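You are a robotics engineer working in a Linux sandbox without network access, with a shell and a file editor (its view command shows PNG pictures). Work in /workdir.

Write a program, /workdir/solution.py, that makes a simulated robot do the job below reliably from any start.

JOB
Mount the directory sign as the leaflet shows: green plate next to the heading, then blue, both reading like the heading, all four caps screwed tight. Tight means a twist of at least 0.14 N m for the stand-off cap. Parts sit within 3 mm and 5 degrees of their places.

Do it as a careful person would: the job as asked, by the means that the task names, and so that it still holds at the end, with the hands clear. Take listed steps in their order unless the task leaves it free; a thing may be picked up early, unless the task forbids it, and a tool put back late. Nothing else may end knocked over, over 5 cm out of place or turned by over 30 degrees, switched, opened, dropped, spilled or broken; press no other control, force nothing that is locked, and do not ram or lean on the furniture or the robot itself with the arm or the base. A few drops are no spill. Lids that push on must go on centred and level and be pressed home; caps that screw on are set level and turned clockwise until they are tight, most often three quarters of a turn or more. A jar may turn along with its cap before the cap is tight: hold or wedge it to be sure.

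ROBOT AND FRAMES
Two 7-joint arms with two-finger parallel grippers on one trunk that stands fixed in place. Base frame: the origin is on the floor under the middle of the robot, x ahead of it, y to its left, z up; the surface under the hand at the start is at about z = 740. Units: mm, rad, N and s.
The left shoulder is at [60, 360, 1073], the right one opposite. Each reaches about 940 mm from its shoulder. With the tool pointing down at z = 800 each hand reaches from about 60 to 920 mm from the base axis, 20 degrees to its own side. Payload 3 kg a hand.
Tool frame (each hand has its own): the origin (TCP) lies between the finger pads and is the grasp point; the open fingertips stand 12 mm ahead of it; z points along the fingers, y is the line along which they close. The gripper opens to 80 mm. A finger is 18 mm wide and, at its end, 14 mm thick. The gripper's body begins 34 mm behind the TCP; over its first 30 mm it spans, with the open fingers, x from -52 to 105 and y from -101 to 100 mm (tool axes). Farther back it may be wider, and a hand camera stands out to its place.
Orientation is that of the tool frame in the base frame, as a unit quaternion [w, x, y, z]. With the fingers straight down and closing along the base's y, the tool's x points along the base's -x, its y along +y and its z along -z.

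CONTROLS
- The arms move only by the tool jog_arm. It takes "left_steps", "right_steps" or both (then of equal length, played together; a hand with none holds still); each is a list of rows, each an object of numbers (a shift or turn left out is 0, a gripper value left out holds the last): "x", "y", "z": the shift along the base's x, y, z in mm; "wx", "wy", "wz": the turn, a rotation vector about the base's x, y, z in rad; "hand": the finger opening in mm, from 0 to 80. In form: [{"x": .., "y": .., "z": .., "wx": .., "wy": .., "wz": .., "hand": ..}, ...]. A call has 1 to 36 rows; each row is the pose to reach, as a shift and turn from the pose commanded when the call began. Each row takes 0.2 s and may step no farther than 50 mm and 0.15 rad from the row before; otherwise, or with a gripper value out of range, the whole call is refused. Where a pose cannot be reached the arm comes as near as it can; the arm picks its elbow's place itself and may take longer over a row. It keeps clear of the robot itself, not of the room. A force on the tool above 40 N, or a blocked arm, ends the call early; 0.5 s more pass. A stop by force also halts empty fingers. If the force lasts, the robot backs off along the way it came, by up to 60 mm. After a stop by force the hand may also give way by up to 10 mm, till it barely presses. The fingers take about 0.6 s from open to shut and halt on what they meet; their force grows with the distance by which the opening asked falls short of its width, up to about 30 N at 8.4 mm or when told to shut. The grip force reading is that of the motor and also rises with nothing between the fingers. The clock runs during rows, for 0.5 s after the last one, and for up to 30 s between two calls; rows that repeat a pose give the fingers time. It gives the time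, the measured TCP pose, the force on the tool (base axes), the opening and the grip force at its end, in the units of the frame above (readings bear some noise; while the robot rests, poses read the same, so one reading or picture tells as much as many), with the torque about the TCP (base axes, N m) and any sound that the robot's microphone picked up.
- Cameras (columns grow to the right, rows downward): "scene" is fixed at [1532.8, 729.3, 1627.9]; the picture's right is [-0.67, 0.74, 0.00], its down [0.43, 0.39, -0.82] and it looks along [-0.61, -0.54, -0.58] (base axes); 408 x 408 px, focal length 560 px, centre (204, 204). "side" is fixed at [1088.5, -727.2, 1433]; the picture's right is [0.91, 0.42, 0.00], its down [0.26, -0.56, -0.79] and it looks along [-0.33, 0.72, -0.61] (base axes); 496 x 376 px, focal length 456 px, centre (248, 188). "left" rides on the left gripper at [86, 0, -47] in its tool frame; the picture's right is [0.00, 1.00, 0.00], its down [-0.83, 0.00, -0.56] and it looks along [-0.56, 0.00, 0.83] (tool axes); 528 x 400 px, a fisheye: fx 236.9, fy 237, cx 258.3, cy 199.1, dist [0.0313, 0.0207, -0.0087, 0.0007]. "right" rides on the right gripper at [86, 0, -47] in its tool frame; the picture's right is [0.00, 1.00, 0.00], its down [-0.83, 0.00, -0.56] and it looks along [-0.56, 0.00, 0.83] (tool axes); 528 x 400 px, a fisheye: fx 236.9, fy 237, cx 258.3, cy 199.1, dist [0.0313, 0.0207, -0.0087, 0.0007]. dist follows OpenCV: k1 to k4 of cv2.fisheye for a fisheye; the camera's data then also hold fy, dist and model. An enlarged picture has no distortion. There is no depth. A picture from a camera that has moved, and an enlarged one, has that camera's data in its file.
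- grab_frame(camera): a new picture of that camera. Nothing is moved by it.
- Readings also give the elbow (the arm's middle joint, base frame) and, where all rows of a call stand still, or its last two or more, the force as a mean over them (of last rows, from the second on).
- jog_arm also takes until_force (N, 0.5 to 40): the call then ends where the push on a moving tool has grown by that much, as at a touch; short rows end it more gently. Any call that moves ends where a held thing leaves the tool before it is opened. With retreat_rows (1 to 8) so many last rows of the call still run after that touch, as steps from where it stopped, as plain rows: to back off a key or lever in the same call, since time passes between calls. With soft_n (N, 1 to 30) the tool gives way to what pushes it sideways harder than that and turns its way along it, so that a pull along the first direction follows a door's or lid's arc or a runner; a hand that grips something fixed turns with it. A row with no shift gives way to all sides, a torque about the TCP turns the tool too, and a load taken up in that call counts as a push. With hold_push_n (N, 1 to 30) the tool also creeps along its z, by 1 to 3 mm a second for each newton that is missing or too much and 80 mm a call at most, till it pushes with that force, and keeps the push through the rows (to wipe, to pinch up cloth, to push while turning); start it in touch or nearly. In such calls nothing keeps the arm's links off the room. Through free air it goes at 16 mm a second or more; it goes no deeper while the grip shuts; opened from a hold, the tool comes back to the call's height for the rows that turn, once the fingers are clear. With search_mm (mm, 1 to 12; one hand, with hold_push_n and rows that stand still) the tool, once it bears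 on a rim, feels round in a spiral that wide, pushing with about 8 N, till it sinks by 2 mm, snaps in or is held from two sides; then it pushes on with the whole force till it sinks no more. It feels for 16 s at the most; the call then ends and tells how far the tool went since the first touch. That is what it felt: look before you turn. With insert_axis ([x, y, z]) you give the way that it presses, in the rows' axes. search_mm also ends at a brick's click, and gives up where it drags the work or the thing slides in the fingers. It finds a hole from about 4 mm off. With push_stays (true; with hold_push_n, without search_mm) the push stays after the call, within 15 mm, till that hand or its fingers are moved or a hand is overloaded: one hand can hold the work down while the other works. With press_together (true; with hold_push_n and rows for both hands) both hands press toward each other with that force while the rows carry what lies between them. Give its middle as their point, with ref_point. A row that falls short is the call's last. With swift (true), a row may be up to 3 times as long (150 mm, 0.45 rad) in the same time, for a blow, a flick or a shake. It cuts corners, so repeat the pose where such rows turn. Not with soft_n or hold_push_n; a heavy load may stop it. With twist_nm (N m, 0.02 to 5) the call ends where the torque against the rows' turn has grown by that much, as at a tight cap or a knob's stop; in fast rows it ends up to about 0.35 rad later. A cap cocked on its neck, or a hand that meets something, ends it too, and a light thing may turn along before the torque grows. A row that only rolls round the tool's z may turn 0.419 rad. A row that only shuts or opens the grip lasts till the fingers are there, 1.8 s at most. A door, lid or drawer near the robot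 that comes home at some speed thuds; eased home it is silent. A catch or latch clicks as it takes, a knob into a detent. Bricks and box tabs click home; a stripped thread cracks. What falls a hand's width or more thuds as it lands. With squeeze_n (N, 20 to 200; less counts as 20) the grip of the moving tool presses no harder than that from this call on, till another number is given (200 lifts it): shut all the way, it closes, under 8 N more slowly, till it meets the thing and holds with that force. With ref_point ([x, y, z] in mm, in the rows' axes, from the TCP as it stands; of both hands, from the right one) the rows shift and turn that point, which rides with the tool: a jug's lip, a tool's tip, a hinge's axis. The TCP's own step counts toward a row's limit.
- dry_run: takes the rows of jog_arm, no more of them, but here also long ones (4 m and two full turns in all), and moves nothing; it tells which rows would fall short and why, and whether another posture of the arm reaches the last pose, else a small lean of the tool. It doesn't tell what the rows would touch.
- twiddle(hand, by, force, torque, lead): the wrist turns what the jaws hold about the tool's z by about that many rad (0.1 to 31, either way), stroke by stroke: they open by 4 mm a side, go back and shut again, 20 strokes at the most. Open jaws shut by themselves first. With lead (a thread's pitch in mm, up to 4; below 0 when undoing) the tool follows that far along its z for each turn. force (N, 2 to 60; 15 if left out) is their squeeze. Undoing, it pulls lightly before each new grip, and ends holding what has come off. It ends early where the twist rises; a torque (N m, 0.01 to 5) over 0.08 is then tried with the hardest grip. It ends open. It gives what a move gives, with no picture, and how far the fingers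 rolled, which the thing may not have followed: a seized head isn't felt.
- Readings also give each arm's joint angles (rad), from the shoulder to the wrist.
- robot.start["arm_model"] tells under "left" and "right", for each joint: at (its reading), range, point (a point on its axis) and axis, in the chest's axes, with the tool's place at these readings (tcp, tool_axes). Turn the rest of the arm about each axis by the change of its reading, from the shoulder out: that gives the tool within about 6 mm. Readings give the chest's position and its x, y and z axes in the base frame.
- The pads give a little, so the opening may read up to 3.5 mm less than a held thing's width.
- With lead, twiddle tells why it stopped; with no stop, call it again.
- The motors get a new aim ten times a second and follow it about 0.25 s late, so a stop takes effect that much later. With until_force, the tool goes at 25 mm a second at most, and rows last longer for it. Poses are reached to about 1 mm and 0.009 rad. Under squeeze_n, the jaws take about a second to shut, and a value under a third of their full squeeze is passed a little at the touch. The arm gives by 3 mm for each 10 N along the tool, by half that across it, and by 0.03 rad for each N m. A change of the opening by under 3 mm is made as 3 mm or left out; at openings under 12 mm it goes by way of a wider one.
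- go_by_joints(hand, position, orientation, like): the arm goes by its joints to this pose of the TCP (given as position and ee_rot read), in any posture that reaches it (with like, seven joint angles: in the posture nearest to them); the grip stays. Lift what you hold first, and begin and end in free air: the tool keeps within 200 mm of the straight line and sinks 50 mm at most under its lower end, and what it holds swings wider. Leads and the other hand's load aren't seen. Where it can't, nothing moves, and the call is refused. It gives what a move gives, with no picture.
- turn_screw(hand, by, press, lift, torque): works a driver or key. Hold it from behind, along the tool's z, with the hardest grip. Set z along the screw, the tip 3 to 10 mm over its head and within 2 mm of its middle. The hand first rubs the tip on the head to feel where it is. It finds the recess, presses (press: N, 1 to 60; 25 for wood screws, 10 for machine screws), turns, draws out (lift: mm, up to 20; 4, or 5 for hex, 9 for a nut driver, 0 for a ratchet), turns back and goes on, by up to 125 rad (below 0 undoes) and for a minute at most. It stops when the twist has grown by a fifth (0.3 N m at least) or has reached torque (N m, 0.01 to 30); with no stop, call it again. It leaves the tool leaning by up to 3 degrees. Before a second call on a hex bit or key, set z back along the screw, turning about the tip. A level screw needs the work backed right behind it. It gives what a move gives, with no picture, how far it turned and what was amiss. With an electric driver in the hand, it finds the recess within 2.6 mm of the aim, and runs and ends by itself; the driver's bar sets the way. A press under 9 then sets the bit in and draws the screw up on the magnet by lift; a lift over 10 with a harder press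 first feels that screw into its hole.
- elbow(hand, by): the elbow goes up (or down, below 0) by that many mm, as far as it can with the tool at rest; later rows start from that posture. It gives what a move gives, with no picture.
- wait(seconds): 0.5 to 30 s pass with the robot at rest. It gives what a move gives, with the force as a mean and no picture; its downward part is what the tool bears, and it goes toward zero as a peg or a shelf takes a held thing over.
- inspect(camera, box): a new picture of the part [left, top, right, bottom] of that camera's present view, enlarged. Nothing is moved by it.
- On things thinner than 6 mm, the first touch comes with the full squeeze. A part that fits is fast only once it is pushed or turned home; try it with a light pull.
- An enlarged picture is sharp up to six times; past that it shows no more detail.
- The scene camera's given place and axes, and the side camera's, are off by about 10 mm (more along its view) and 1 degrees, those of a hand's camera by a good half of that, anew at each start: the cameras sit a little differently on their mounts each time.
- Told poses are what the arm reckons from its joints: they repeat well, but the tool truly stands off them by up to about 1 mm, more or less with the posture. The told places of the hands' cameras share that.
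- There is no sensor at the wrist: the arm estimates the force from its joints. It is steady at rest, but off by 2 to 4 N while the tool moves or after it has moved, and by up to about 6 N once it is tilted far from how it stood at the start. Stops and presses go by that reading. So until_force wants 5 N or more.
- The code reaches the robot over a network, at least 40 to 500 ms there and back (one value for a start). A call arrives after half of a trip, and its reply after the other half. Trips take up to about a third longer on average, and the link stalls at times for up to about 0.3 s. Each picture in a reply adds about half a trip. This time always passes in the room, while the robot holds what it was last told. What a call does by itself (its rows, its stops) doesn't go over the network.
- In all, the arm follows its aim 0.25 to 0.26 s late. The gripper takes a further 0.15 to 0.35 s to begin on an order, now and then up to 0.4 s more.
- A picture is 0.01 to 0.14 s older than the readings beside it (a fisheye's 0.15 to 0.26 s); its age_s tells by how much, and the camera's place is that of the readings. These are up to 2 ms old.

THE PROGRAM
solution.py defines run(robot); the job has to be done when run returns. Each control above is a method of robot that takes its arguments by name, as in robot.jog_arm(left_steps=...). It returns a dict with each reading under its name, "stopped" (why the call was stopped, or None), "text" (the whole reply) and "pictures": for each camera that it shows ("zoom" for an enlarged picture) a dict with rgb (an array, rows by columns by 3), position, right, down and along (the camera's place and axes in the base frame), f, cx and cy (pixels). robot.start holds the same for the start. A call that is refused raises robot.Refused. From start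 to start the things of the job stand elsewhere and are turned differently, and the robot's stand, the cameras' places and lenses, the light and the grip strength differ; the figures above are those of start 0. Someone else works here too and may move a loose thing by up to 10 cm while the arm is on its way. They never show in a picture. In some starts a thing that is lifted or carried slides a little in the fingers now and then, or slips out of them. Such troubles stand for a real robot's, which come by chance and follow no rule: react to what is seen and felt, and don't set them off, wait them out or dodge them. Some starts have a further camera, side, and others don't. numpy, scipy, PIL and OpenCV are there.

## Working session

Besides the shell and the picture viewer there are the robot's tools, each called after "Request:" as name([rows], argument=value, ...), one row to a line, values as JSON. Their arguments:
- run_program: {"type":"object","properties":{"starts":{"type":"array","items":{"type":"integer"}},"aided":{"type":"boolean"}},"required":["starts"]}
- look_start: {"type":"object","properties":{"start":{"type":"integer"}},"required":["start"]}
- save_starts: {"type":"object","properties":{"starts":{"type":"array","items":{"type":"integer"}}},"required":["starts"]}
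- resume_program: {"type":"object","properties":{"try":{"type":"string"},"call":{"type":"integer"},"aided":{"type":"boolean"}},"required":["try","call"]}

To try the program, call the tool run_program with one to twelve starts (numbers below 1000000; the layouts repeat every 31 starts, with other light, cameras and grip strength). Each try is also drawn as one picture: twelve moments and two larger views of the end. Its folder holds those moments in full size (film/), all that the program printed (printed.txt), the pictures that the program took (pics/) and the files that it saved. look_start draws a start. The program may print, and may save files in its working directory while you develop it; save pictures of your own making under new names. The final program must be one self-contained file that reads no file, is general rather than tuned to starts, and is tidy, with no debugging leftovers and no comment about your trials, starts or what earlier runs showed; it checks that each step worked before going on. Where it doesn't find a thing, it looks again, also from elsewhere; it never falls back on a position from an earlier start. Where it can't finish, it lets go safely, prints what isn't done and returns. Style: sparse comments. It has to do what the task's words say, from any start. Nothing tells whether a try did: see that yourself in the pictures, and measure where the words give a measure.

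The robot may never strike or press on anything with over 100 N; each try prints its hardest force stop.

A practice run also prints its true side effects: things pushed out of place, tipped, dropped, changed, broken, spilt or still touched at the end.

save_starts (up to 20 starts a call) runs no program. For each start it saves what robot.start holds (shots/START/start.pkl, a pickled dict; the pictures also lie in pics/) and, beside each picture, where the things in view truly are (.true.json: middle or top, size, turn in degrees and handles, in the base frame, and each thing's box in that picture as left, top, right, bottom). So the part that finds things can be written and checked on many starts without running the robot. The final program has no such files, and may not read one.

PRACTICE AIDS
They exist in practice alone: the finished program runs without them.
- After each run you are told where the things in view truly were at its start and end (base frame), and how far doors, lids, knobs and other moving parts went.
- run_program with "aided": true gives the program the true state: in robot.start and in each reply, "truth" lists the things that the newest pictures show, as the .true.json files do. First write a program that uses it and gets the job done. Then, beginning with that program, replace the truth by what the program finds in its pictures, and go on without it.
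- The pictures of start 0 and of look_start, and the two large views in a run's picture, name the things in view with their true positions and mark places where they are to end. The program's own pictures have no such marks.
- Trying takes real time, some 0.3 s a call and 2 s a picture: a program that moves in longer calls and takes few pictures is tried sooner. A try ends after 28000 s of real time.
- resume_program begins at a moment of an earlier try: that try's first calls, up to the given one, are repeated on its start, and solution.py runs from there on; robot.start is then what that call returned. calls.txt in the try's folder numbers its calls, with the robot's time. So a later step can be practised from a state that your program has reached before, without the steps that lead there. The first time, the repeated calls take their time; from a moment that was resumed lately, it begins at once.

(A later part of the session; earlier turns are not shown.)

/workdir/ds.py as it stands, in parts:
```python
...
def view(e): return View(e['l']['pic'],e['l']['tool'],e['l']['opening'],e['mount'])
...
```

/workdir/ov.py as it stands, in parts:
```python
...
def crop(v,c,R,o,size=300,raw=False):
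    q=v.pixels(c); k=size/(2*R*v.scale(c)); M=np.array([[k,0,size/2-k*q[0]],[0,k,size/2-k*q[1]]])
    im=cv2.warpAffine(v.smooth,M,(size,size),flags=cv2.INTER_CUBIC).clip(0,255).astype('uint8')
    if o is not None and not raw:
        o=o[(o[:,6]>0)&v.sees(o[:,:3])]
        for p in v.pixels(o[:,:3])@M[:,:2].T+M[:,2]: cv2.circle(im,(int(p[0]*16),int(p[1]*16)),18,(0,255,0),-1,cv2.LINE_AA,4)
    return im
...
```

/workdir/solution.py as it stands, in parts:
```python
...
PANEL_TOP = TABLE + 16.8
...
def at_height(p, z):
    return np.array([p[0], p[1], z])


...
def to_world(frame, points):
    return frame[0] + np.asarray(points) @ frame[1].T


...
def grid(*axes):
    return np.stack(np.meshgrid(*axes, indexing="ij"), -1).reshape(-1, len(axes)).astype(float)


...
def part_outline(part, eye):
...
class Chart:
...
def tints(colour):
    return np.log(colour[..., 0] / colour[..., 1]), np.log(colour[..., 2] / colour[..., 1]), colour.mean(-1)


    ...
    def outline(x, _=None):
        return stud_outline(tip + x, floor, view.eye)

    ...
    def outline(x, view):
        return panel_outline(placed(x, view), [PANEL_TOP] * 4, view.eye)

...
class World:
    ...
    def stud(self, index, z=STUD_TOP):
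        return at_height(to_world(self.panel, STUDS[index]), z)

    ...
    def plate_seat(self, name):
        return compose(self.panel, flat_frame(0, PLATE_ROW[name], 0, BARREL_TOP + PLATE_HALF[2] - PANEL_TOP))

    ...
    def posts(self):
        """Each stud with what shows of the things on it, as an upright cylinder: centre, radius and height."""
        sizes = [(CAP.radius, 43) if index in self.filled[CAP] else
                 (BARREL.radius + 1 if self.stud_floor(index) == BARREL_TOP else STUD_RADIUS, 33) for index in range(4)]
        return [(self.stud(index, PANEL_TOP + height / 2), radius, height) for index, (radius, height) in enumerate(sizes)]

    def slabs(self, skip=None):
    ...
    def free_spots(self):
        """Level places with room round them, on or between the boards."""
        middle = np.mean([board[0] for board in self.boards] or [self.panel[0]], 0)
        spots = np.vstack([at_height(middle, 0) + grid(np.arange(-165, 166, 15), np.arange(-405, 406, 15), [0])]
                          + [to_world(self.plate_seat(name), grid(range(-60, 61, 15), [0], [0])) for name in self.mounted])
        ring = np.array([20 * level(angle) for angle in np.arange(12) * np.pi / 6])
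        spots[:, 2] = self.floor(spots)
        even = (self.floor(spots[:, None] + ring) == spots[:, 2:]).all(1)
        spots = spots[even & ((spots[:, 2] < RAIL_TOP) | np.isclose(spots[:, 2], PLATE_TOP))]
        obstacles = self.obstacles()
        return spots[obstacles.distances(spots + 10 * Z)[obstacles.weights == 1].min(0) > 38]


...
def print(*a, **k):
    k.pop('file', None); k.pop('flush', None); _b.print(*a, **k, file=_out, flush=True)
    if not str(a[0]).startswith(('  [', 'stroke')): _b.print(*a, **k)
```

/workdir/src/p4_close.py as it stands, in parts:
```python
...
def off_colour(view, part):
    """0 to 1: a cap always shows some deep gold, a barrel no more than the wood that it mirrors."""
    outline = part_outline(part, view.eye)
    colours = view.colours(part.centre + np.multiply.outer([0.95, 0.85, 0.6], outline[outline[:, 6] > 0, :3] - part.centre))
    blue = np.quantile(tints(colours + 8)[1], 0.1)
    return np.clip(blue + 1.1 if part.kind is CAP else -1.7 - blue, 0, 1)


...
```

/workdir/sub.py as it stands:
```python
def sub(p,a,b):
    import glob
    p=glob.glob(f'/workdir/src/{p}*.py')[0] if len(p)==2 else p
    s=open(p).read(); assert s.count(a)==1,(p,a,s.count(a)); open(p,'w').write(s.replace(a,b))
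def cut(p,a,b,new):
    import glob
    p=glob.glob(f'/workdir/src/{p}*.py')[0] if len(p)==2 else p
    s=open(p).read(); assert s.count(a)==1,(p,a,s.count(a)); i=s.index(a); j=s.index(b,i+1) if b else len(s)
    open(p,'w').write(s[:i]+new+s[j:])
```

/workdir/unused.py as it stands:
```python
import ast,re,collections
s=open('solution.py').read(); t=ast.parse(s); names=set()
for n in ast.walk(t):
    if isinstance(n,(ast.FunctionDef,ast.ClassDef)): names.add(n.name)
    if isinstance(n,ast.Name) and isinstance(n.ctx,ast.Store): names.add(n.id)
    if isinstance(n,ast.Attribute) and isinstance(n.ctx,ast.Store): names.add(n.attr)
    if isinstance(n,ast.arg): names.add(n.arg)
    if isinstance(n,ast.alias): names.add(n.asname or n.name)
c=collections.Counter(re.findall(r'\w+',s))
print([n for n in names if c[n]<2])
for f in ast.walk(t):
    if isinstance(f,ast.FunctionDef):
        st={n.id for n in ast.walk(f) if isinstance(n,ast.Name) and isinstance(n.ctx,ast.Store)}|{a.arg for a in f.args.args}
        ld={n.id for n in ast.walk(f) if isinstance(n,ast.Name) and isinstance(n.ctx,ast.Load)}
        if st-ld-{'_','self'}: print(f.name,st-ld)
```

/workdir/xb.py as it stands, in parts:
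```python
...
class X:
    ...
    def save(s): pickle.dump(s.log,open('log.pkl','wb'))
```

```bash
cd /workdir && cat > e16.py <<'E'
from sub import *
sub('p4','''    outline = part_outline(part, view.eye)
    colours = view.colours(part.centre + np.multiply.outer([0.95, 0.85, 0.6], outline[outline[:, 6] > 0, :3] - part.centre))
    blue = np.quantile(tints(colours + 8)[1], 0.1)
''','''    outline = part_outline(part, view.eye)
    inside = part.centre + np.multiply.outer([0.95, 0.85, 0.6], outline[outline[:, 6] > 0, :3] - part.centre)
    blue = np.quantile(tints(view.colours(inside) + 8)[1], 0.1)
''')
sub('p5','''        return [(self.stud(index, PANEL_TOP + height / 2), radius, height) for index, (radius, height) in enumerate(sizes)]
''','''        return [(self.stud(index, PANEL_TOP + size[1] / 2), *size) for index, size in enumerate(sizes)]
''')
sub('p5','''        spots = np.vstack([at_height(middle, 0) + grid(np.arange(-165, 166, 15), np.arange(-405, 406, 15), [0])]
                          + [to_world(self.plate_seat(name), grid(range(-60, 61, 15), [0], [0])) for name in self.mounted])
''','''        on_plates = [to_world(self.plate_seat(name), grid(range(-60, 61, 15), [0], [0])) for name in self.mounted]
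        spots = np.vstack([at_height(middle, 0) + grid(range(-165, 166, 15), range(-405, 406, 15), [0]), *on_plates])
''')
E
python3 e16.py; ./mk; awk 'length>120{print FNR": "length}' solution.py | tr '\n' ' '; python3 unused.py; grep -n '#' solution.py | cut -c1-150; (python3 sim.py 2 8 | cut -c1-200 & SLIP=0.012 MOVE=1 python3 sim.py 4 7 | cut -c1-200; wait)
```

```text
1998 solution.py
561: 121 923: 122 1088: 122 1296: 122 1302: 121 1729: 121 1848: 121 1968: 121 []
190:# ---------------------------------------------------------------- pictures and edge fitting
274:# An outline is an array of rows [point, tangent, weight]; hidden edges have the weight 0.
413:# ---------------------------------------------------------------- finding things on the table
645:# ---------------------------------------------------------------- measuring from close by
685:    # Gleams and shadows run alongside the true edges and may have caught the fit.
816:# ---------------------------------------------------------------- what is known of the table
981:# ---------------------------------------------------------------- the arms
1051:    # Geometry
1145:    # Moving
1153:        # Rows count from the commanded pose, round which the measured one scatters.
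1226:    # Looking
1250:# ---------------------------------------------------------------- planning
1360:        # A part that will still lie is best righted next if it lies across the arm's reach.
1464:    # A row of the search holds the centre, the turn, the effort so far, and the first pull's stud and shift.
1511:# ---------------------------------------------------------------- the job
1555:    # Finding
1622:            # From the side, a cap's ends look alike, and a lying barrel is much like a strip or a standing cap.
1670:    # Handling
1835:            # A cap is carried along its plate, so that it cannot fall into the gaps beside it.
1855:    # The steps of the leaflet
1910:            # The twist reading is rough: early stops only hint that the cap may be home.
1925:    # Trying and trying again
1964:        # The nearest studs are capped last: till then the panel can be moved by them.
2 0 ok 12s turn 0 sets 4 drags 0 
8 0 ok 3s turn 0 sets 0 drags 0 
4 0 ok 13s turn 0 sets 4 drags 0 
7 0 ok 6s turn 0 sets 2 drags 0 
```

```bash
cd /workdir && rm -f ds.pkl && cp -r src src_027; grep -c "DEV ONLY" solution.py; md5sum solution.py
```

```text
0
22cd3448560f23c1086e29e911f7bf40  solution.py
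```

Request:
run_program(starts=[155,157,159,164,168,172,174,175,177,180,182,184])

```text
start 155: the program ran to its end; ended at 974 s after 495 calls; force stops 0; side effects: none; picture: runs/027_start155/film.png
truly, at the start (base frame, mm): directory panel middle [662.0, -22.0, 764.0], turned 85.0 degrees; stand-off barrel middle [524.0, 340.0, 756.0], turned 65.0 degrees; stand-off barrel middle [632.0, 139.0, 749.0], turned -5.0 degrees; stand-off barrel middle [662.0, 267.0, 756.0], turned -81.0 degrees; stand-off barrel middle [763.0, 151.0, 753.0], turned -177.0 degrees; green door plate middle [654.0, -270.0, 760.0], turned -178.0 degrees; blue door plate middle [658.0, -366.0, 760.0], turned -178.0 degrees; stand-off cap middle [858.0, 197.0, 747.0], turned 45.0 degrees; stand-off cap middle [855.0, 268.0, 747.0], turned -27.0 degrees; stand-off cap middle [724.0, 200.0, 753.0], turned -8.0 degrees; stand-off cap middle [698.0, 286.0, 753.0], turned 91.0 degrees; directory leaflet middle [381.0, 13.0, 873.0], turned 91.0 degrees; stand-off board middle [653.0, 285.0, 743.0], turned 91.0 degrees; plate board middle [656.0, -318.0, 749.0], turned 92.0 degrees
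truly, at the end (base frame, mm): directory panel middle [662.0, -18.0, 764.0], turned 84.0 degrees; stand-off barrel middle [655.0, 91.0, 767.0], turned 68.0 degrees; stand-off barrel middle [731.0, 83.0, 767.0], turned 30.0 degrees; stand-off barrel middle [634.0, -124.0, 767.0], turned -80.0 degrees; stand-off barrel middle [709.0, -131.0, 767.0], turned -162.0 degrees; green door plate middle [645.0, -17.0, 779.0], turned 84.0 degrees; blue door plate middle [720.0, -24.0, 779.0], turned 85.0 degrees; stand-off cap middle [634.0, -124.0, 789.0], turned 38.0 degrees; stand-off cap middle [655.0, 91.0, 789.0], turned -34.0 degrees; stand-off cap middle [731.0, 84.0, 789.0], turned -11.0 degrees; stand-off cap middle [710.0, -131.0, 789.0], turned 90.0 degrees; printed yellow t-shirt middle [679.0, -563.0, 772.0], its own corners (two of the hem, then the upper outer ends) [[674.0, -484.0, 741.0], [683.0, -556.0, 741.0], [581.0, -613.0, 741.0], [756.0, -509.0, 741.0]], the middle of its top edge [657.0, -647.0, 745.0], 20% lying open; plate board middle [656.0, -318.0, 749.0], turned 92.0 degrees; stand-off board middle [653.0, 285.0, 743.0], turned 91.0 degrees
Trouble in mounting a barrel: what was held has slipped out.
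The sign is mounted.

start 157: the program ran to its end; ended at 735 s after 451 calls; force stops 0; side effects: none; picture: runs/027_start157/film.png
truly, at the start (base frame, mm): directory panel middle [673.0, -14.0, 764.0], turned 95.0 degrees; stand-off barrel middle [566.0, 283.0, 756.0], turned -45.0 degrees; stand-off barrel middle [642.0, 227.0, 756.0], turned 162.0 degrees; stand-off barrel middle [713.0, 251.0, 756.0], turned 119.0 degrees; stand-off barrel middle [533.0, 334.0, 756.0], turned -80.0 degrees; green door plate middle [651.0, -281.0, 760.0], turned -180.0 degrees; blue door plate middle [652.0, -377.0, 760.0], turned -180.0 degrees; stand-off cap middle [917.0, 169.0, 747.0], turned 158.0 degrees; stand-off cap middle [873.0, 268.0, 747.0], turned 142.0 degrees; stand-off cap middle [691.0, 177.0, 753.0], turned 24.0 degrees; stand-off cap middle [669.0, 314.0, 753.0], turned 37.0 degrees; directory leaflet middle [382.0, -34.0, 873.0], turned 88.0 degrees; stand-off board middle [650.0, 285.0, 743.0], turned 90.0 degrees
truly, at the end (base frame, mm): directory panel middle [669.0, -16.0, 764.0], turned 95.0 degrees; stand-off barrel middle [717.0, 97.0, 767.0], turned -40.0 degrees; stand-off barrel middle [641.0, 90.0, 767.0], turned 164.0 degrees; stand-off barrel middle [660.0, -126.0, 767.0], turned 106.0 degrees; stand-off barrel middle [737.0, -118.0, 767.0], turned -72.0 degrees; green door plate middle [651.0, -17.0, 779.0], turned 96.0 degrees; blue door plate middle [727.0, -11.0, 779.0], turned 95.0 degrees; stand-off cap middle [641.0, 90.0, 789.0], turned -156.0 degrees; stand-off cap middle [661.0, -125.0, 789.0], turned 137.0 degrees; stand-off cap middle [737.0, -118.0, 789.0], turned 23.0 degrees; stand-off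 cap middle [717.0, 97.0, 789.0], turned 32.0 degrees; printed yellow t-shirt middle [679.0, -563.0, 772.0], its own corners (two of the hem, then the upper outer ends) [[674.0, -484.0, 741.0], [683.0, -556.0, 741.0], [581.0, -613.0, 741.0], [756.0, -509.0, 741.0]], the middle of its top edge [657.0, -647.0, 745.0], 20% lying open; plate board middle [652.0, -329.0, 749.0], turned 90.0 degrees; stand-off board middle [650.0, 285.0, 743.0], turned 90.0 degrees
The sign is mounted.

start 159: the program ran to its end; ended at 1022 s after 582 calls; force stops 0; side effects: none; picture: runs/027_start159/film.png
truly, at the start (base frame, mm): directory panel middle [725.0, 29.0, 764.0], turned 85.0 degrees; stand-off barrel middle [752.0, 267.0, 756.0], turned -67.0 degrees; stand-off barrel middle [600.0, 414.0, 756.0], turned 100.0 degrees; stand-off barrel middle [659.0, 329.0, 756.0], turned -28.0 degrees; stand-off barrel middle [557.0, 354.0, 756.0], turned -111.0 degrees; green door plate middle [715.0, -218.0, 760.0], turned 180.0 degrees; blue door plate middle [714.0, -314.0, 760.0], turned 180.0 degrees; stand-off cap middle [849.0, 268.0, 753.0], turned 48.0 degrees; stand-off cap middle [856.0, 321.0, 751.0], turned -80.0 degrees; stand-off cap middle [729.0, 212.0, 753.0], turned -83.0 degrees; stand-off cap middle [729.0, 382.0, 753.0], turned -19.0 degrees; directory leaflet middle [440.0, 30.0, 873.0], turned 90.0 degrees; plate board middle [715.0, -266.0, 749.0], turned 90.0 degrees; stand-off board middle [700.0, 335.0, 743.0], turned 90.0 degrees
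truly, at the end (base frame, mm): directory panel middle [724.0, 33.0, 764.0], turned 85.0 degrees; stand-off barrel middle [697.0, -74.0, 767.0], turned -68.0 degrees; stand-off barrel middle [791.0, 136.0, 767.0], turned 97.0 degrees; stand-off barrel middle [715.0, 141.0, 767.0], turned -45.0 degrees; stand-off barrel middle [774.0, -80.0, 767.0], turned -112.0 degrees; green door plate middle [707.0, 34.0, 779.0], turned 85.0 degrees; blue door plate middle [782.0, 27.0, 779.0], turned 85.0 degrees; stand-off cap middle [697.0, -74.0, 789.0], turned 39.0 degrees; stand-off cap middle [715.0, 142.0, 789.0], turned -30.0 degrees; stand-off cap middle [790.0, 136.0, 789.0], turned -96.0 degrees; stand-off cap middle [773.0, -80.0, 789.0], turned -23.0 degrees; printed yellow t-shirt middle [729.0, -513.0, 772.0], its own corners (two of the hem, then the upper outer ends) [[724.0, -434.0, 741.0], [733.0, -506.0, 741.0], [631.0, -563.0, 741.0], [806.0, -459.0, 741.0]], the middle of its top edge [707.0, -597.0, 745.0], 20% lying open
Trouble in mounting a barrel: the barrel is not where it was.
Trouble in mounting a barrel: what was held has slipped out.
Trouble in screwing on a cap: what was held has slipped out.
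The sign is mounted.

start 164: the program ran to its end; ended at 1158 s after 586 calls; force stops 0; side effects: none; picture: runs/027_start164/film.png
truly, at the start (base frame, mm): directory panel middle [739.0, -46.0, 764.0], turned 163.0 degrees; stand-off barrel middle [653.0, 345.0, 756.0], turned -49.0 degrees; stand-off barrel middle [590.0, 245.0, 756.0], turned -155.0 degrees; stand-off barrel middle [846.0, 149.0, 753.0], turned -75.0 degrees; stand-off barrel middle [616.0, 167.0, 756.0], turned 151.0 degrees; green door plate middle [716.0, -278.0, 760.0], turned 178.0 degrees; blue door plate middle [712.0, -374.0, 760.0], turned 178.0 degrees; stand-off cap middle [785.0, 184.0, 753.0], turned 110.0 degrees; stand-off cap middle [832.0, 278.0, 753.0], turned -95.0 degrees; stand-off cap middle [722.0, 241.0, 753.0], turned 59.0 degrees; stand-off cap middle [716.0, 375.0, 753.0], turned -103.0 degrees; directory leaflet middle [432.0, -11.0, 873.0], turned 89.0 degrees; stand-off board middle [700.0, 285.0, 743.0], turned 90.0 degrees; plate board middle [714.0, -326.0, 749.0], turned 88.0 degrees
truly, at the end (base frame, mm): directory panel middle [690.0, -14.0, 764.0], turned 115.0 degrees; stand-off barrel middle [697.0, 108.0, 767.0], turned -104.0 degrees; stand-off barrel middle [718.0, -120.0, 767.0], turned 168.0 degrees; stand-off barrel middle [788.0, -88.0, 767.0], turned -140.0 degrees; stand-off barrel middle [629.0, 76.0, 767.0], turned 77.0 degrees; green door plate middle [674.0, -22.0, 779.0], turned 115.0 degrees; blue door plate middle [743.0, 11.0, 779.0], turned 115.0 degrees; stand-off cap middle [719.0, -120.0, 789.0], turned 104.0 degrees; stand-off cap middle [628.0, 76.0, 789.0], turned -108.0 degrees; stand-off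 cap middle [788.0, -88.0, 789.0], turned 54.0 degrees; stand-off cap middle [697.0, 108.0, 789.0], turned -108.0 degrees
The sign is mounted.

start 168: the program ran to its end; ended at 1024 s after 551 calls; force stops 0; side effects: none; picture: runs/027_start168/film.png
truly, at the start (base frame, mm): directory panel middle [778.0, -110.0, 764.0], turned 93.0 degrees; stand-off barrel middle [646.0, 84.0, 756.0], turned 162.0 degrees; stand-off barrel middle [758.0, 244.0, 756.0], turned -162.0 degrees; stand-off barrel middle [648.0, 271.0, 756.0], turned -93.0 degrees; stand-off barrel middle [758.0, 77.0, 756.0], turned -153.0 degrees; green door plate middle [754.0, -370.0, 760.0], turned -179.0 degrees; blue door plate middle [756.0, -466.0, 760.0], turned -179.0 degrees; stand-off cap middle [901.0, 91.0, 753.0], turned 14.0 degrees; stand-off cap middle [855.0, 161.0, 753.0], turned -152.0 degrees; stand-off cap middle [800.0, 116.0, 753.0], turned 91.0 degrees; stand-off cap middle [780.0, 202.0, 753.0], turned -120.0 degrees; directory leaflet middle [482.0, -113.0, 873.0], turned 88.0 degrees; stand-off board middle [754.0, 185.0, 743.0], turned 91.0 degrees
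truly, at the end (base frame, mm): directory panel middle [727.0, -123.0, 764.0], turned 110.0 degrees; stand-off barrel middle [747.0, -231.0, 767.0], turned 178.0 degrees; stand-off barrel middle [745.0, -2.0, 767.0], turned -160.0 degrees; stand-off barrel middle [819.0, -205.0, 767.0], turned -123.0 degrees; stand-off barrel middle [674.0, -28.0, 767.0], turned -135.0 degrees; green door plate middle [711.0, -129.0, 779.0], turned 110.0 degrees; blue door plate middle [782.0, -103.0, 779.0], turned 110.0 degrees; stand-off cap middle [747.0, -231.0, 789.0], turned -111.0 degrees; stand-off cap middle [673.0, -28.0, 789.0], turned -167.0 degrees; stand-off cap middle [818.0, -205.0, 789.0], turned 47.0 degrees; stand-off cap middle [745.0, -2.0, 789.0], turned -132.0 degrees; directory leaflet middle [482.0, -113.0, 873.0], turned 88.0 degrees
Trouble in finding the things: the panel's heading is not to be seen.
Trouble in mounting the green plate: it is not seen to be done.
The sign is mounted.

start 172: the program ran to its end; ended at 937 s after 505 calls; force stops 0; side effects: none; picture: runs/027_start172/film.png
truly, at the start (base frame, mm): directory panel middle [676.0, -128.0, 764.0], turned -81.0 degrees; stand-off barrel middle [601.0, 68.0, 756.0], turned 165.0 degrees; stand-off barrel middle [564.0, 110.0, 756.0], turned -26.0 degrees; stand-off barrel middle [637.0, 253.0, 756.0], turned 174.0 degrees; stand-off barrel middle [568.0, 228.0, 756.0], turned -124.0 degrees; green door plate middle [713.0, -380.0, 760.0], turned -179.0 degrees; blue door plate middle [715.0, -476.0, 760.0], turned -179.0 degrees; stand-off cap middle [825.0, 93.0, 753.0], turned -88.0 degrees; stand-off cap middle [820.0, 172.0, 753.0], turned 77.0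 degrees; stand-off cap middle [763.0, 63.0, 753.0], turned -164.0 degrees; stand-off cap middle [759.0, 143.0, 753.0], turned -27.0 degrees; directory leaflet middle [440.0, -120.0, 873.0], turned 90.0 degrees; stand-off board middle [703.0, 173.0, 743.0], turned 89.0 degrees; plate board middle [714.0, -428.0, 749.0], turned 91.0 degrees
truly, at the end (base frame, mm): directory panel middle [688.0, -121.0, 764.0], turned -87.0 degrees; stand-off barrel middle [637.0, -232.0, 767.0], turned 159.0 degrees; stand-off barrel middle [713.0, -228.0, 767.0], turned -26.0 degrees; stand-off barrel middle [699.0, -12.0, 767.0], turned 172.0 degrees; stand-off barrel middle [624.0, -17.0, 767.0], turned -131.0 degrees; green door plate middle [706.0, -119.0, 779.0], turned -87.0 degrees; blue door plate middle [630.0, -124.0, 779.0], turned -87.0 degrees; stand-off cap middle [637.0, -232.0, 789.0], turned -118.0 degrees; stand-off cap middle [623.0, -17.0, 789.0], turned 55.0 degrees; stand-off cap middle [699.0, -12.0, 789.0], turned 178.0 degrees; stand-off cap middle [712.0, -228.0, 789.0], turned -42.0 degrees; directory leaflet middle [440.0, -120.0, 873.0], turned 90.0 degrees
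The sign is mounted.

start 174: the program ran to its end; ended at 941 s after 457 calls; force stops 0; side effects: none; picture: runs/027_start174/film.png
truly, at the start (base frame, mm): directory panel middle [596.0, 106.0, 764.0], turned -174.0 degrees; stand-off barrel middle [701.0, -248.0, 756.0], turned 93.0 degrees; stand-off barrel middle [722.0, -367.0, 756.0], turned 57.0 degrees; stand-off barrel middle [540.0, -99.0, 750.0], turned -138.0 degrees; stand-off barrel middle [743.0, -207.0, 756.0], turned 176.0 degrees; green door plate middle [650.0, 327.0, 760.0], turned 0.0 degrees; blue door plate middle [650.0, 423.0, 760.0], turned 0.0 degrees; stand-off cap middle [509.0, -174.0, 753.0], turned 58.0 degrees; stand-off cap middle [340.0, -130.0, 747.0], turned -133.0 degrees; stand-off cap middle [596.0, -209.0, 753.0], turned -89.0 degrees; stand-off cap middle [611.0, -264.0, 753.0], turned -136.0 degrees; stand-off board middle [642.0, -278.0, 743.0], turned -89.0 degrees; plate board middle [650.0, 375.0, 749.0], turned -90.0 degrees
truly, at the end (base frame, mm): directory panel middle [596.0, 108.0, 764.0], turned -173.0 degrees; stand-off barrel middle [696.0, 178.0, 767.0], turned 90.0 degrees; stand-off barrel middle [706.0, 103.0, 767.0], turned 64.0 degrees; stand-off barrel middle [482.0, 153.0, 767.0], turned -143.0 degrees; stand-off barrel middle [491.0, 78.0, 767.0], turned -178.0 degrees; green door plate middle [598.0, 90.0, 779.0], turned -173.0 degrees; blue door plate middle [590.0, 166.0, 779.0], turned -173.0 degrees; stand-off cap middle [705.0, 103.0, 789.0], turned 106.0 degrees; stand-off cap middle [482.0, 153.0, 789.0], turned -141.0 degrees; stand-off cap middle [696.0, 179.0, 789.0], turned -102.0 degrees;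 stand-off cap middle [491.0, 78.0, 789.0], turned -106.0 degrees; printed yellow t-shirt middle [621.0, 613.0, 772.0], its own corners (two of the hem, then the upper outer ends) [[625.0, 534.0, 741.0], [617.0, 606.0, 741.0], [719.0, 662.0, 741.0], [544.0, 558.0, 741.0]], the middle of its top edge [643.0, 697.0, 745.0], 20% lying open; plate board middle [650.0, 375.0, 749.0], turned -90.0 degrees; stand-off board middle [642.0, -278.0, 743.0], turned -89.0 degrees
Trouble in screwing on a cap: the cap is not where it was.
The sign is mounted.

start 175: the program ran to its end; ended at 1097 s after 543 calls; force stops 0; side effects: none; picture: runs/027_start175/film.png
truly, at the start (base frame, mm): directory panel middle [679.0, 21.0, 764.0], turned 85.0 degrees; stand-off barrel middle [551.0, 383.0, 756.0], turned -82.0 degrees; stand-off barrel middle [538.0, 323.0, 756.0], turned -91.0 degrees; stand-off barrel middle [646.0, 200.0, 753.0], turned -31.0 degrees; stand-off barrel middle [503.0, 285.0, 756.0], turned 80.0 degrees; green door plate middle [666.0, -227.0, 760.0], turned -179.0 degrees; blue door plate middle [668.0, -323.0, 760.0], turned -179.0 degrees; stand-off cap middle [753.0, 231.0, 753.0], turned 8.0 degrees; stand-off cap middle [913.0, 236.0, 747.0], turned -138.0 degrees; stand-off cap middle [711.0, 293.0, 753.0], turned 138.0 degrees; stand-off cap middle [665.0, 353.0, 753.0], turned -80.0 degrees; directory leaflet middle [390.0, 30.0, 873.0], turned 90.0 degrees; stand-off board middle [650.0, 335.0, 743.0], turned 90.0 degrees
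truly, at the end (base frame, mm): directory panel middle [681.0, 18.0, 764.0], turned 85.0 degrees; stand-off barrel middle [673.0, 127.0, 767.0], turned -76.0 degrees; stand-off barrel middle [749.0, 120.0, 767.0], turned 36.0 degrees; stand-off barrel middle [729.0, -94.0, 767.0], turned -6.0 degrees; stand-off barrel middle [654.0, -88.0, 767.0], turned -23.0 degrees; green door plate middle [664.0, 20.0, 779.0], turned 85.0 degrees; blue door plate middle [740.0, 12.0, 779.0], turned 85.0 degrees; stand-off cap middle [749.0, 120.0, 789.0], turned -7.0 degrees; stand-off cap middle [673.0, 127.0, 789.0], turned -74.0 degrees; stand-off cap middle [729.0, -95.0, 789.0], turned 140.0 degrees; stand-off cap middle [654.0, -88.0, 789.0], turned -82.0 degrees; printed yellow t-shirt middle [679.0, -513.0, 772.0], its own corners (two of the hem, then the upper outer ends) [[675.0, -434.0, 741.0], [683.0, -506.0, 741.0], [581.0, -562.0, 741.0], [756.0, -458.0, 741.0]], the middle of its top edge [657.0, -597.0, 745.0], 20% lying open; stand-off board middle [650.0, 335.0, 743.0], turned 90.0 degrees
Trouble in mounting a barrel: what was held has slipped out.
Trouble in mounting a barrel: what was held has slipped out.
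The sign is mounted.

start 177: the program ran to its end; ended at 944 s after 556 calls; force stops 0; side effects: none; picture: runs/027_start177/film.png
truly, at the start (base frame, mm): directory panel middle [799.0, 78.0, 764.0], turned -86.0 degrees; stand-off barrel middle [676.0, 462.0, 756.0], turned 113.0 degrees; stand-off barrel middle [770.0, 421.0, 756.0], turned -148.0 degrees; stand-off barrel middle [687.0, 264.0, 756.0], turned -159.0 degrees; stand-off barrel middle [663.0, 425.0, 756.0], turned 70.0 degrees; green door plate middle [761.0, -172.0, 760.0], turned 179.0 degrees; blue door plate middle [759.0, -268.0, 760.0], turned 179.0 degrees; stand-off cap middle [908.0, 366.0, 751.0], turned 154.0 degrees; stand-off cap middle [855.0, 385.0, 753.0], turned 90.0 degrees; stand-off cap middle [787.0, 252.0, 751.0], turned 118.0 degrees; stand-off cap middle [795.0, 385.0, 753.0], turned 90.0 degrees; directory leaflet middle [479.0, 101.0, 873.0], turned 90.0 degrees; plate board middle [760.0, -220.0, 749.0], turned 89.0 degrees; stand-off board middle [750.0, 385.0, 743.0], turned 90.0 degrees
truly, at the end (base frame, mm): directory panel middle [720.0, 60.0, 764.0], turned -85.0 degrees; stand-off barrel middle [748.0, -45.0, 767.0], turned 121.0 degrees; stand-off barrel middle [729.0, 170.0, 767.0], turned -148.0 degrees; stand-off barrel middle [655.0, 163.0, 767.0], turned -155.0 degrees; stand-off barrel middle [671.0, -52.0, 767.0], turned 26.0 degrees; green door plate middle [740.0, 62.0, 779.0], turned -85.0 degrees; blue door plate middle [663.0, 56.0, 779.0], turned -85.0 degrees; stand-off cap middle [654.0, 163.0, 789.0], turned -165.0 degrees; stand-off cap middle [671.0, -52.0, 789.0], turned 68.0 degrees; stand-off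 cap middle [747.0, -46.0, 789.0], turned 114.0 degrees; stand-off cap middle [730.0, 169.0, 789.0], turned 76.0 degrees; directory leaflet middle [479.0, 101.0, 873.0], turned 90.0 degrees
The sign is mounted.

start 180: the program ran to its end; ended at 1055 s after 591 calls; force stops 0; side effects: none; picture: runs/027_start180/film.png
truly, at the start (base frame, mm): directory panel middle [707.0, -4.0, 764.0], turned -169.0 degrees; stand-off barrel middle [659.0, 191.0, 749.0], turned -178.0 degrees; stand-off barrel middle [599.0, 224.0, 756.0], turned -134.0 degrees; stand-off barrel middle [733.0, 393.0, 756.0], turned 13.0 degrees; stand-off barrel middle [539.0, 351.0, 753.0], turned 26.0 degrees; green door plate middle [700.0, -227.0, 760.0], turned 180.0 degrees; blue door plate middle [700.0, -323.0, 760.0], turned 180.0 degrees; stand-off cap middle [839.0, 214.0, 753.0], turned -125.0 degrees; stand-off cap middle [903.0, 215.0, 747.0], turned 3.0 degrees; stand-off cap middle [761.0, 230.0, 753.0], turned -5.0 degrees; stand-off cap middle [760.0, 290.0, 753.0], turned 173.0 degrees; plate board middle [700.0, -275.0, 749.0], turned 90.0 degrees; directory leaflet middle [430.0, 25.0, 873.0], turned 91.0 degrees; stand-off board middle [700.0, 335.0, 743.0], turned 90.0 degrees; printed yellow t-shirt middle [729.0, -513.0, 772.0], its own corners (two of the hem, then the upper outer ends) [[724.0, -434.0, 741.0], [733.0, -506.0, 741.0], [631.0, -563.0, 741.0], [806.0, -459.0, 741.0]], the middle of its top edge [707.0, -597.0, 745.0], 20% lying open
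truly, at the end (base frame, mm): directory panel middle [719.0, 25.0, 764.0], turned -119.0 degrees; stand-off barrel middle [786.0, 111.0, 767.0], turned 137.0 degrees; stand-off barrel middle [616.0, -43.0, 767.0], turned 69.0 degrees; stand-off barrel middle [683.0, -78.0, 767.0], turned 40.0 degrees; stand-off barrel middle [720.0, 148.0, 767.0], turned 58.0 degrees; green door plate middle [734.0, 16.0, 779.0], turned -119.0 degrees; blue door plate middle [668.0, 52.0, 779.0], turned -118.0 degrees; stand-off cap middle [683.0, -78.0, 789.0], turned -141.0 degrees; stand-off cap middle [616.0, -42.0, 789.0], turned 23.0 degrees; stand-off cap middle [786.0, 111.0, 789.0], turned -22.0 degrees; stand-off cap middle [719.0, 148.0, 789.0], turned 158.0 degrees; printed yellow t-shirt middle [729.0, -513.0, 772.0], its own corners (two of the hem, then the upper outer ends) [[724.0, -434.0, 741.0], [733.0, -506.0, 741.0], [631.0, -563.0, 741.0], [806.0, -459.0, 741.0]], the middle of its top edge [707.0, -597.0, 745.0], 20% lying open
The sign is mounted.

start 182: the program ran to its end; ended at 1040 s after 557 calls; force stops 0; side effects: none; picture: runs/027_start182/film.png
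truly, at the start (base frame, mm): directory panel middle [732.0, -26.0, 764.0], turned 0.0 degrees; stand-off barrel middle [684.0, 290.0, 756.0], turned -44.0 degrees; stand-off barrel middle [504.0, 278.0, 756.0], turned 118.0 degrees; stand-off barrel middle [526.0, 163.0, 756.0], turned 135.0 degrees; stand-off barrel middle [621.0, 182.0, 756.0], turned 63.0 degrees; green door plate middle [655.0, -324.0, 760.0], turned -179.0 degrees; blue door plate middle [657.0, -420.0, 760.0], turned -179.0 degrees; stand-off cap middle [889.0, 139.0, 747.0], turned 103.0 degrees; stand-off cap middle [856.0, 216.0, 747.0], turned -167.0 degrees; stand-off cap middle [776.0, 103.0, 751.0], turned -46.0 degrees; stand-off cap middle [685.0, 219.0, 753.0], turned 55.0 degrees; directory leaflet middle [390.0, -70.0, 873.0], turned 90.0 degrees; plate board middle [656.0, -372.0, 749.0], turned 91.0 degrees; stand-off board middle [650.0, 235.0, 743.0], turned 90.0 degrees
truly, at the end (base frame, mm): directory panel middle [686.0, -130.0, 764.0], turned 1.0 degrees; stand-off barrel middle [578.0, -114.0, 767.0], turned -54.0 degrees; stand-off barrel middle [793.0, -109.0, 767.0], turned 120.0 degrees; stand-off barrel middle [795.0, -185.0, 767.0], turned 122.0 degrees; stand-off barrel middle [579.0, -190.0, 767.0], turned 63.0 degrees; green door plate middle [686.0, -112.0, 779.0], turned 1.0 degrees; blue door plate middle [687.0, -188.0, 779.0], turned 2.0 degrees; stand-off cap middle [578.0, -115.0, 789.0], turned 106.0 degrees; stand-off cap middle [580.0, -191.0, 789.0], turned 177.0 degrees; stand-off cap middle [796.0, -185.0, 789.0], turned -61.0 degrees; stand-off cap middle [794.0, -109.0, 789.0], turned 52.0 degrees; plate board middle [656.0, -372.0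, 749.0], turned 91.0 degrees; printed yellow t-shirt middle [679.0, -613.0, 772.0], its own corners (two of the hem, then the upper outer ends) [[674.0, -534.0, 741.0], [683.0, -606.0, 741.0], [581.0, -663.0, 741.0], [756.0, -559.0, 741.0]], the middle of its top edge [657.0, -697.0, 745.0], 20% lying open
The sign is mounted.

start 184: the program ran to its end; ended at 788 s after 468 calls; force stops 0; side effects: none; picture: runs/027_start184/film.png
truly, at the start (base frame, mm): directory panel middle [671.0, -25.0, 764.0], turned 97.0 degrees; stand-off barrel middle [592.0, 215.0, 756.0], turned 153.0 degrees; stand-off barrel middle [532.0, 366.0, 756.0], turned -96.0 degrees; stand-off barrel middle [599.0, 168.0, 756.0], turned -31.0 degrees; stand-off barrel middle [669.0, 343.0, 756.0], turned 165.0 degrees; green door plate middle [650.0, -277.0, 760.0], turned 180.0 degrees; blue door plate middle [650.0, -373.0, 760.0], turned 180.0 degrees; stand-off cap middle [746.0, 181.0, 753.0], turned -136.0 degrees; stand-off cap middle [756.0, 258.0, 753.0], turned 115.0 degrees; stand-off cap middle [705.0, 166.0, 753.0], turned 6.0 degrees; stand-off cap middle [680.0, 277.0, 753.0], turned -150.0 degrees; directory leaflet middle [390.0, -20.0, 873.0], turned 90.0 degrees; plate board middle [650.0, -325.0, 749.0], turned 90.0 degrees; stand-off board middle [650.0, 285.0, 743.0], turned 90.0 degrees
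truly, at the end (base frame, mm): directory panel middle [671.0, -20.0, 764.0], turned 97.0 degrees; stand-off barrel middle [666.0, -129.0, 767.0], turned 160.0 degrees; stand-off barrel middle [743.0, -120.0, 767.0], turned -87.0 degrees; stand-off barrel middle [640.0, 85.0, 767.0], turned -24.0 degrees; stand-off barrel middle [716.0, 95.0, 767.0], turned 157.0 degrees; green door plate middle [653.0, -23.0, 779.0], turned 97.0 degrees; blue door plate middle [730.0, -13.0, 779.0], turned 97.0 degrees; stand-off cap middle [715.0, 94.0, 789.0], turned -139.0 degrees; stand-off cap middle [667.0, -129.0, 789.0], turned 110.0 degrees; stand-off cap middle [742.0, -120.0, 789.0], turned 47.0 degrees; stand-off cap middle [640.0, 85.0, 789.0], turned -158.0 degrees; printed yellow t-shirt middle [679.0, -563.0, 772.0], its own corners (two of the hem, then the upper outer ends) [[674.0, -484.0, 741.0], [683.0, -556.0, 741.0], [581.0, -613.0, 741.0], [756.0, -509.0, 741.0]], the middle of its top edge [657.0, -647.0, 745.0], 20% lying open; plate board middle [650.0, -325.0, 749.0], turned 90.0 degrees; stand-off board middle [650.0, 285.0, 743.0], turned 90.0 degrees
Trouble in screwing on a cap: the cap is not where it was.
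The sign is mounted.
```

```bash
cd /workdir && md5sum solution.py runs/027_start155/solution.py; ls runs/027_start168 runs/027_start168/film; cat > t68.py <<'E'
import numpy as np
E={155:((662,-18,84),[(655,91),(731,83),(634,-124),(709,-131)],(645,-17,84),(720,-24,85),[(634,-124),(655,91),(731,84),(710,-131)]),
157:((669,-16,95),[(717,97),(641,90),(660,-126),(737,-118)],(651,-17,96),(727,-11,95),[(641,90),(661,-125),(737,-118),(717,97)]),
159:((724,33,85),[(697,-74),(791,136),(715,141),(774,-80)],(707,34,85),(782,27,85),[(697,-74),(715,142),(790,136),(773,-80)]),
164:((690,-14,115),[(697,108),(718,-120),(788,-88),(629,76)],(674,-22,115),(743,11,115),[(719,-120),(628,76),(788,-88),(697,108)]),
168:((727,-123,110),[(747,-231),(745,-2),(819,-205),(674,-28)],(711,-129,110),(782,-103,110),[(747,-231),(673,-28),(818,-205),(745,-2)]),
172:((688,-121,-87),[(637,-232),(713,-228),(699,-12),(624,-17)],(706,-119,-87),(630,-124,-87),[(637,-232),(623,-17),(699,-12),(712,-228)]),
174:((596,108,-173),[(696,178),(706,103),(482,153),(491,78)],(598,90,-173),(590,166,-173),[(705,103),(482,153),(696,179),(491,78)]),
175:((681,18,85),[(673,127),(749,120),(729,-94),(654,-88)],(664,20,85),(740,12,85),[(749,120),(673,127),(729,-95),(654,-88)]),
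177:((720,60,-85),[(748,-45),(729,170),(655,163),(671,-52)],(740,62,-85),(663,56,-85),[(654,163),(671,-52),(747,-46),(730,169)]),
180:((719,25,-119),[(786,111),(616,-43),(683,-78),(720,148)],(734,16,-119),(668,52,-118),[(683,-78),(616,-42),(786,111),(719,148)]),
182:((686,-130,1),[(578,-114),(793,-109),(795,-185),(579,-190)],(686,-112,1),(687,-188,2),[(578,-115),(580,-191),(796,-185),(794,-109)]),
184:((671,-20,97),[(666,-129),(743,-120),(640,85),(716,95)],(653,-23,97),(730,-13,97),[(715,94),(667,-129),(742,-120),(640,85)])}
S=np.array([s*108+1j*r for r in(18,-58) for s in(-1,1)])
for k,(p,b,g,bl,c) in E.items():
    loc=lambda q:(q[0]-p[0]+1j*(q[1]-p[1]))*np.exp(-1j*np.radians(p[2]))
    off=lambda L:max(min(abs(loc(q)-s) for q in L) for s in S)
    print(k,f"barrels {off(b):.1f} caps {off(c):.1f} green {abs(loc(g)-18j):.1f}/{g[2]-p[2]} blue {abs(loc(bl)+58j):.1f}/{bl[2]-p[2]}")
E
python3 t68.py; python3 - <<'E'
from PIL import Image,ImageDraw
import glob
R=sorted(glob.glob('/workdir/runs/027_start*')); W=Image.new('RGB',(1600,1200))
for i,r in enumerate(R):
    f=sorted(glob.glob(r+'/film/*'))
    f=[x for x in f if 'end' not in x.split('/')[-1]][-1]
    im=Image.open(f).convert('RGB').resize((400,400)); ImageDraw.Draw(im).text((4,4),r[-3:],fill=(255,0,255)); W.paste(im,(i%4*400,i//4*400))
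W.save('/workdir/v/a.png')
E
```

```text
22cd3448560f23c1086e29e911f7bf40  solution.py
22cd3448560f23c1086e29e911f7bf40  runs/027_start155/solution.py
runs/027_start168:
calls.txt
film
film.png
pics
printed.txt
solution.py

runs/027_start168/film:
00_0s.png
01_37s.png
02_70s.png
03_124s.png
04_184s.png
05_256s.png
06_327s.png
07_459s.png
08_630s.png
09_822s.png
10_913s.png
11_1024s.png
155 barrels 1.3 caps 1.7 green 1.3/0 blue 0.3/1
157 barrels 1.0 caps 1.0 green 0.6/1 blue 0.2/0
159 barrels 1.7 caps 1.3 green 1.1/0 blue 1.0/0
164 barrels 1.4 caps 0.7 green 0.5/0 blue 0.7/0
168 barrels 0.9 caps 0.6 green 0.9/0 blue 0.5/0
172 barrels 1.4 caps 1.6 green 1.1/0 blue 0.1/0
174 barrels 1.0 caps 1.0 green 0.2/0 blue 1.2/0
175 barrels 1.0 caps 1.0 green 1.0/0 blue 1.5/0
177 barrels 2.2 caps 1.5 green 2.1/0 blue 1.3/0
180 barrels 1.7 caps 1.7 green 0.8/0 blue 1.2/1
182 barrels 1.3 caps 1.5 green 0.3/0 blue 0.0/1
184 barrels 1.3 caps 0.8 green 0.8/0 blue 1.4/0
```

View /workdir/v/a.png

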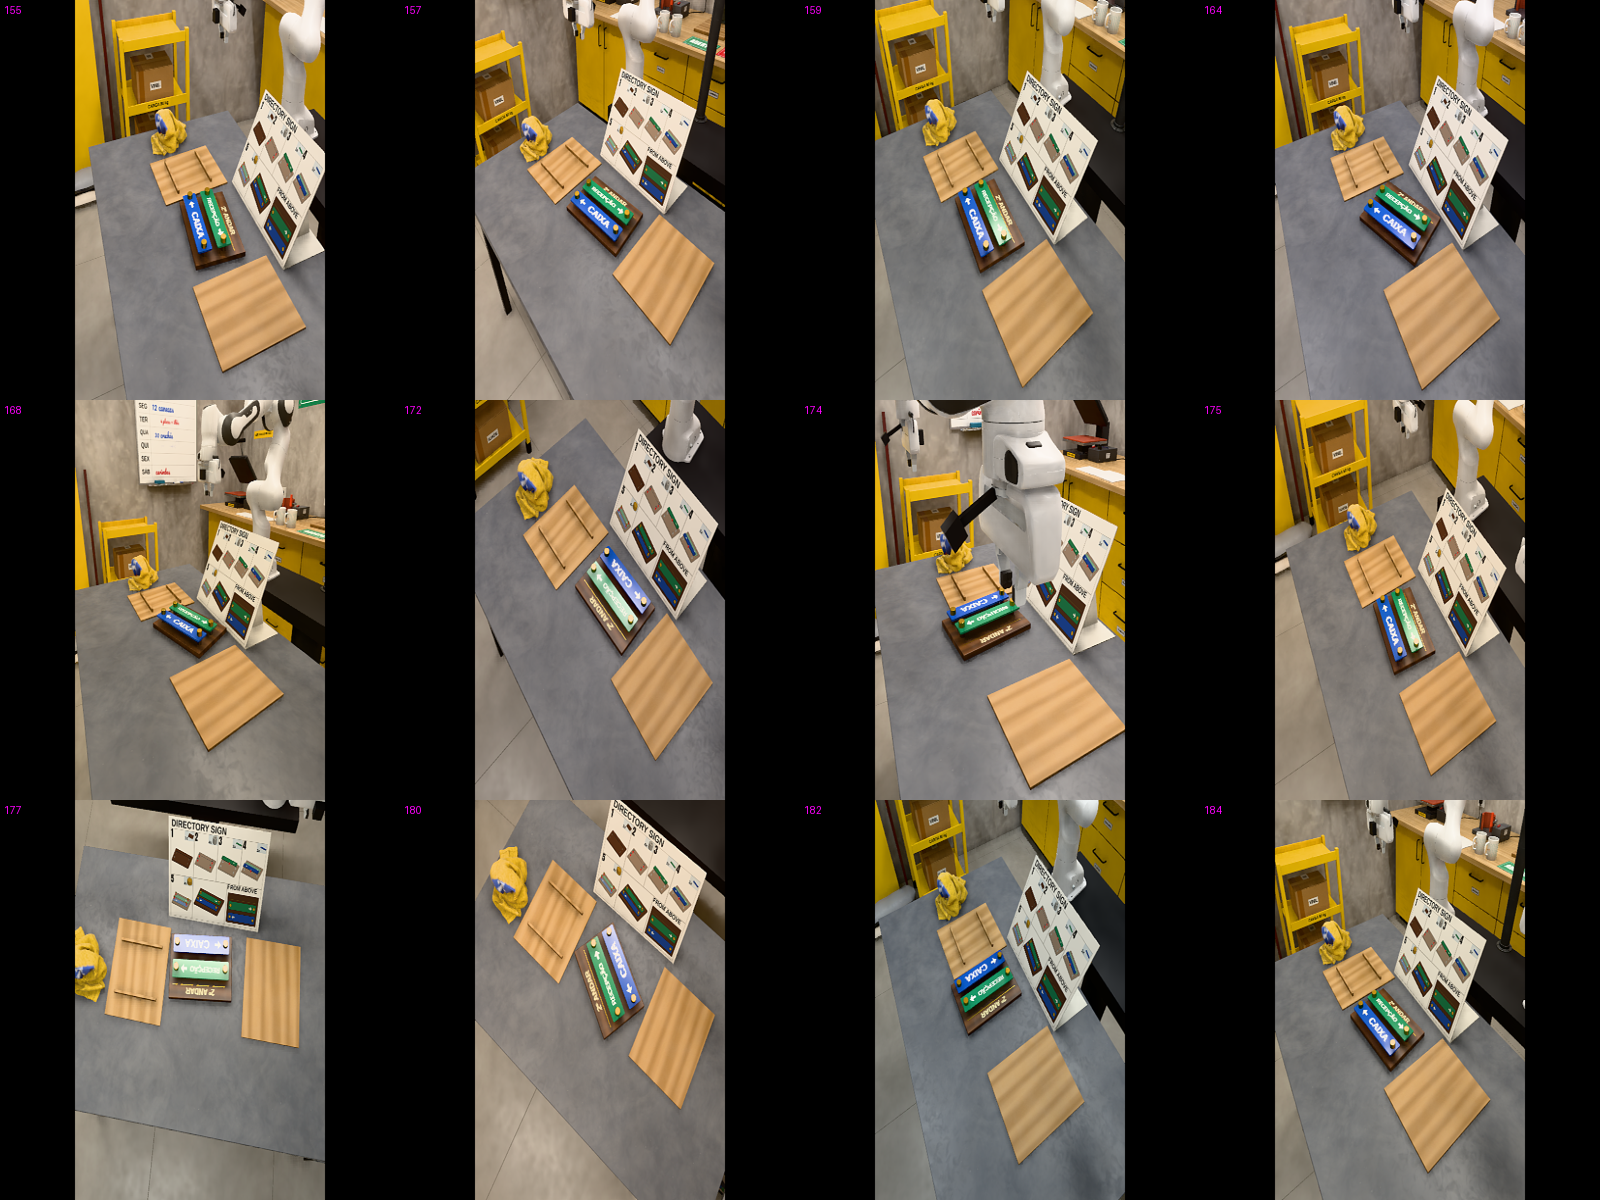

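```bash
cd /workdir && ls runs/027_start174/film | tail -3; tail -5 runs/027_start174/calls.txt | cut -c1-200; python3 - <<'E'
from PIL import Image
im=Image.open('/workdir/runs/027_start174/film.png'); im.crop((0,400,1280,1000)).save('/workdir/v/a.png')
E
grep -n "inspect\|grab_frame" runs/027_start168/calls.txt | wc -l; ls runs/027_start168/pics | wc -l
```

```text
09_668s.png
10_874s.png
11_941s.png
453 931.1 s jog_arm
454 931.5 s inspect
455 938.0 s jog_arm
456 939.5 s jog_arm
457 941.1 s elbow
104
216
```

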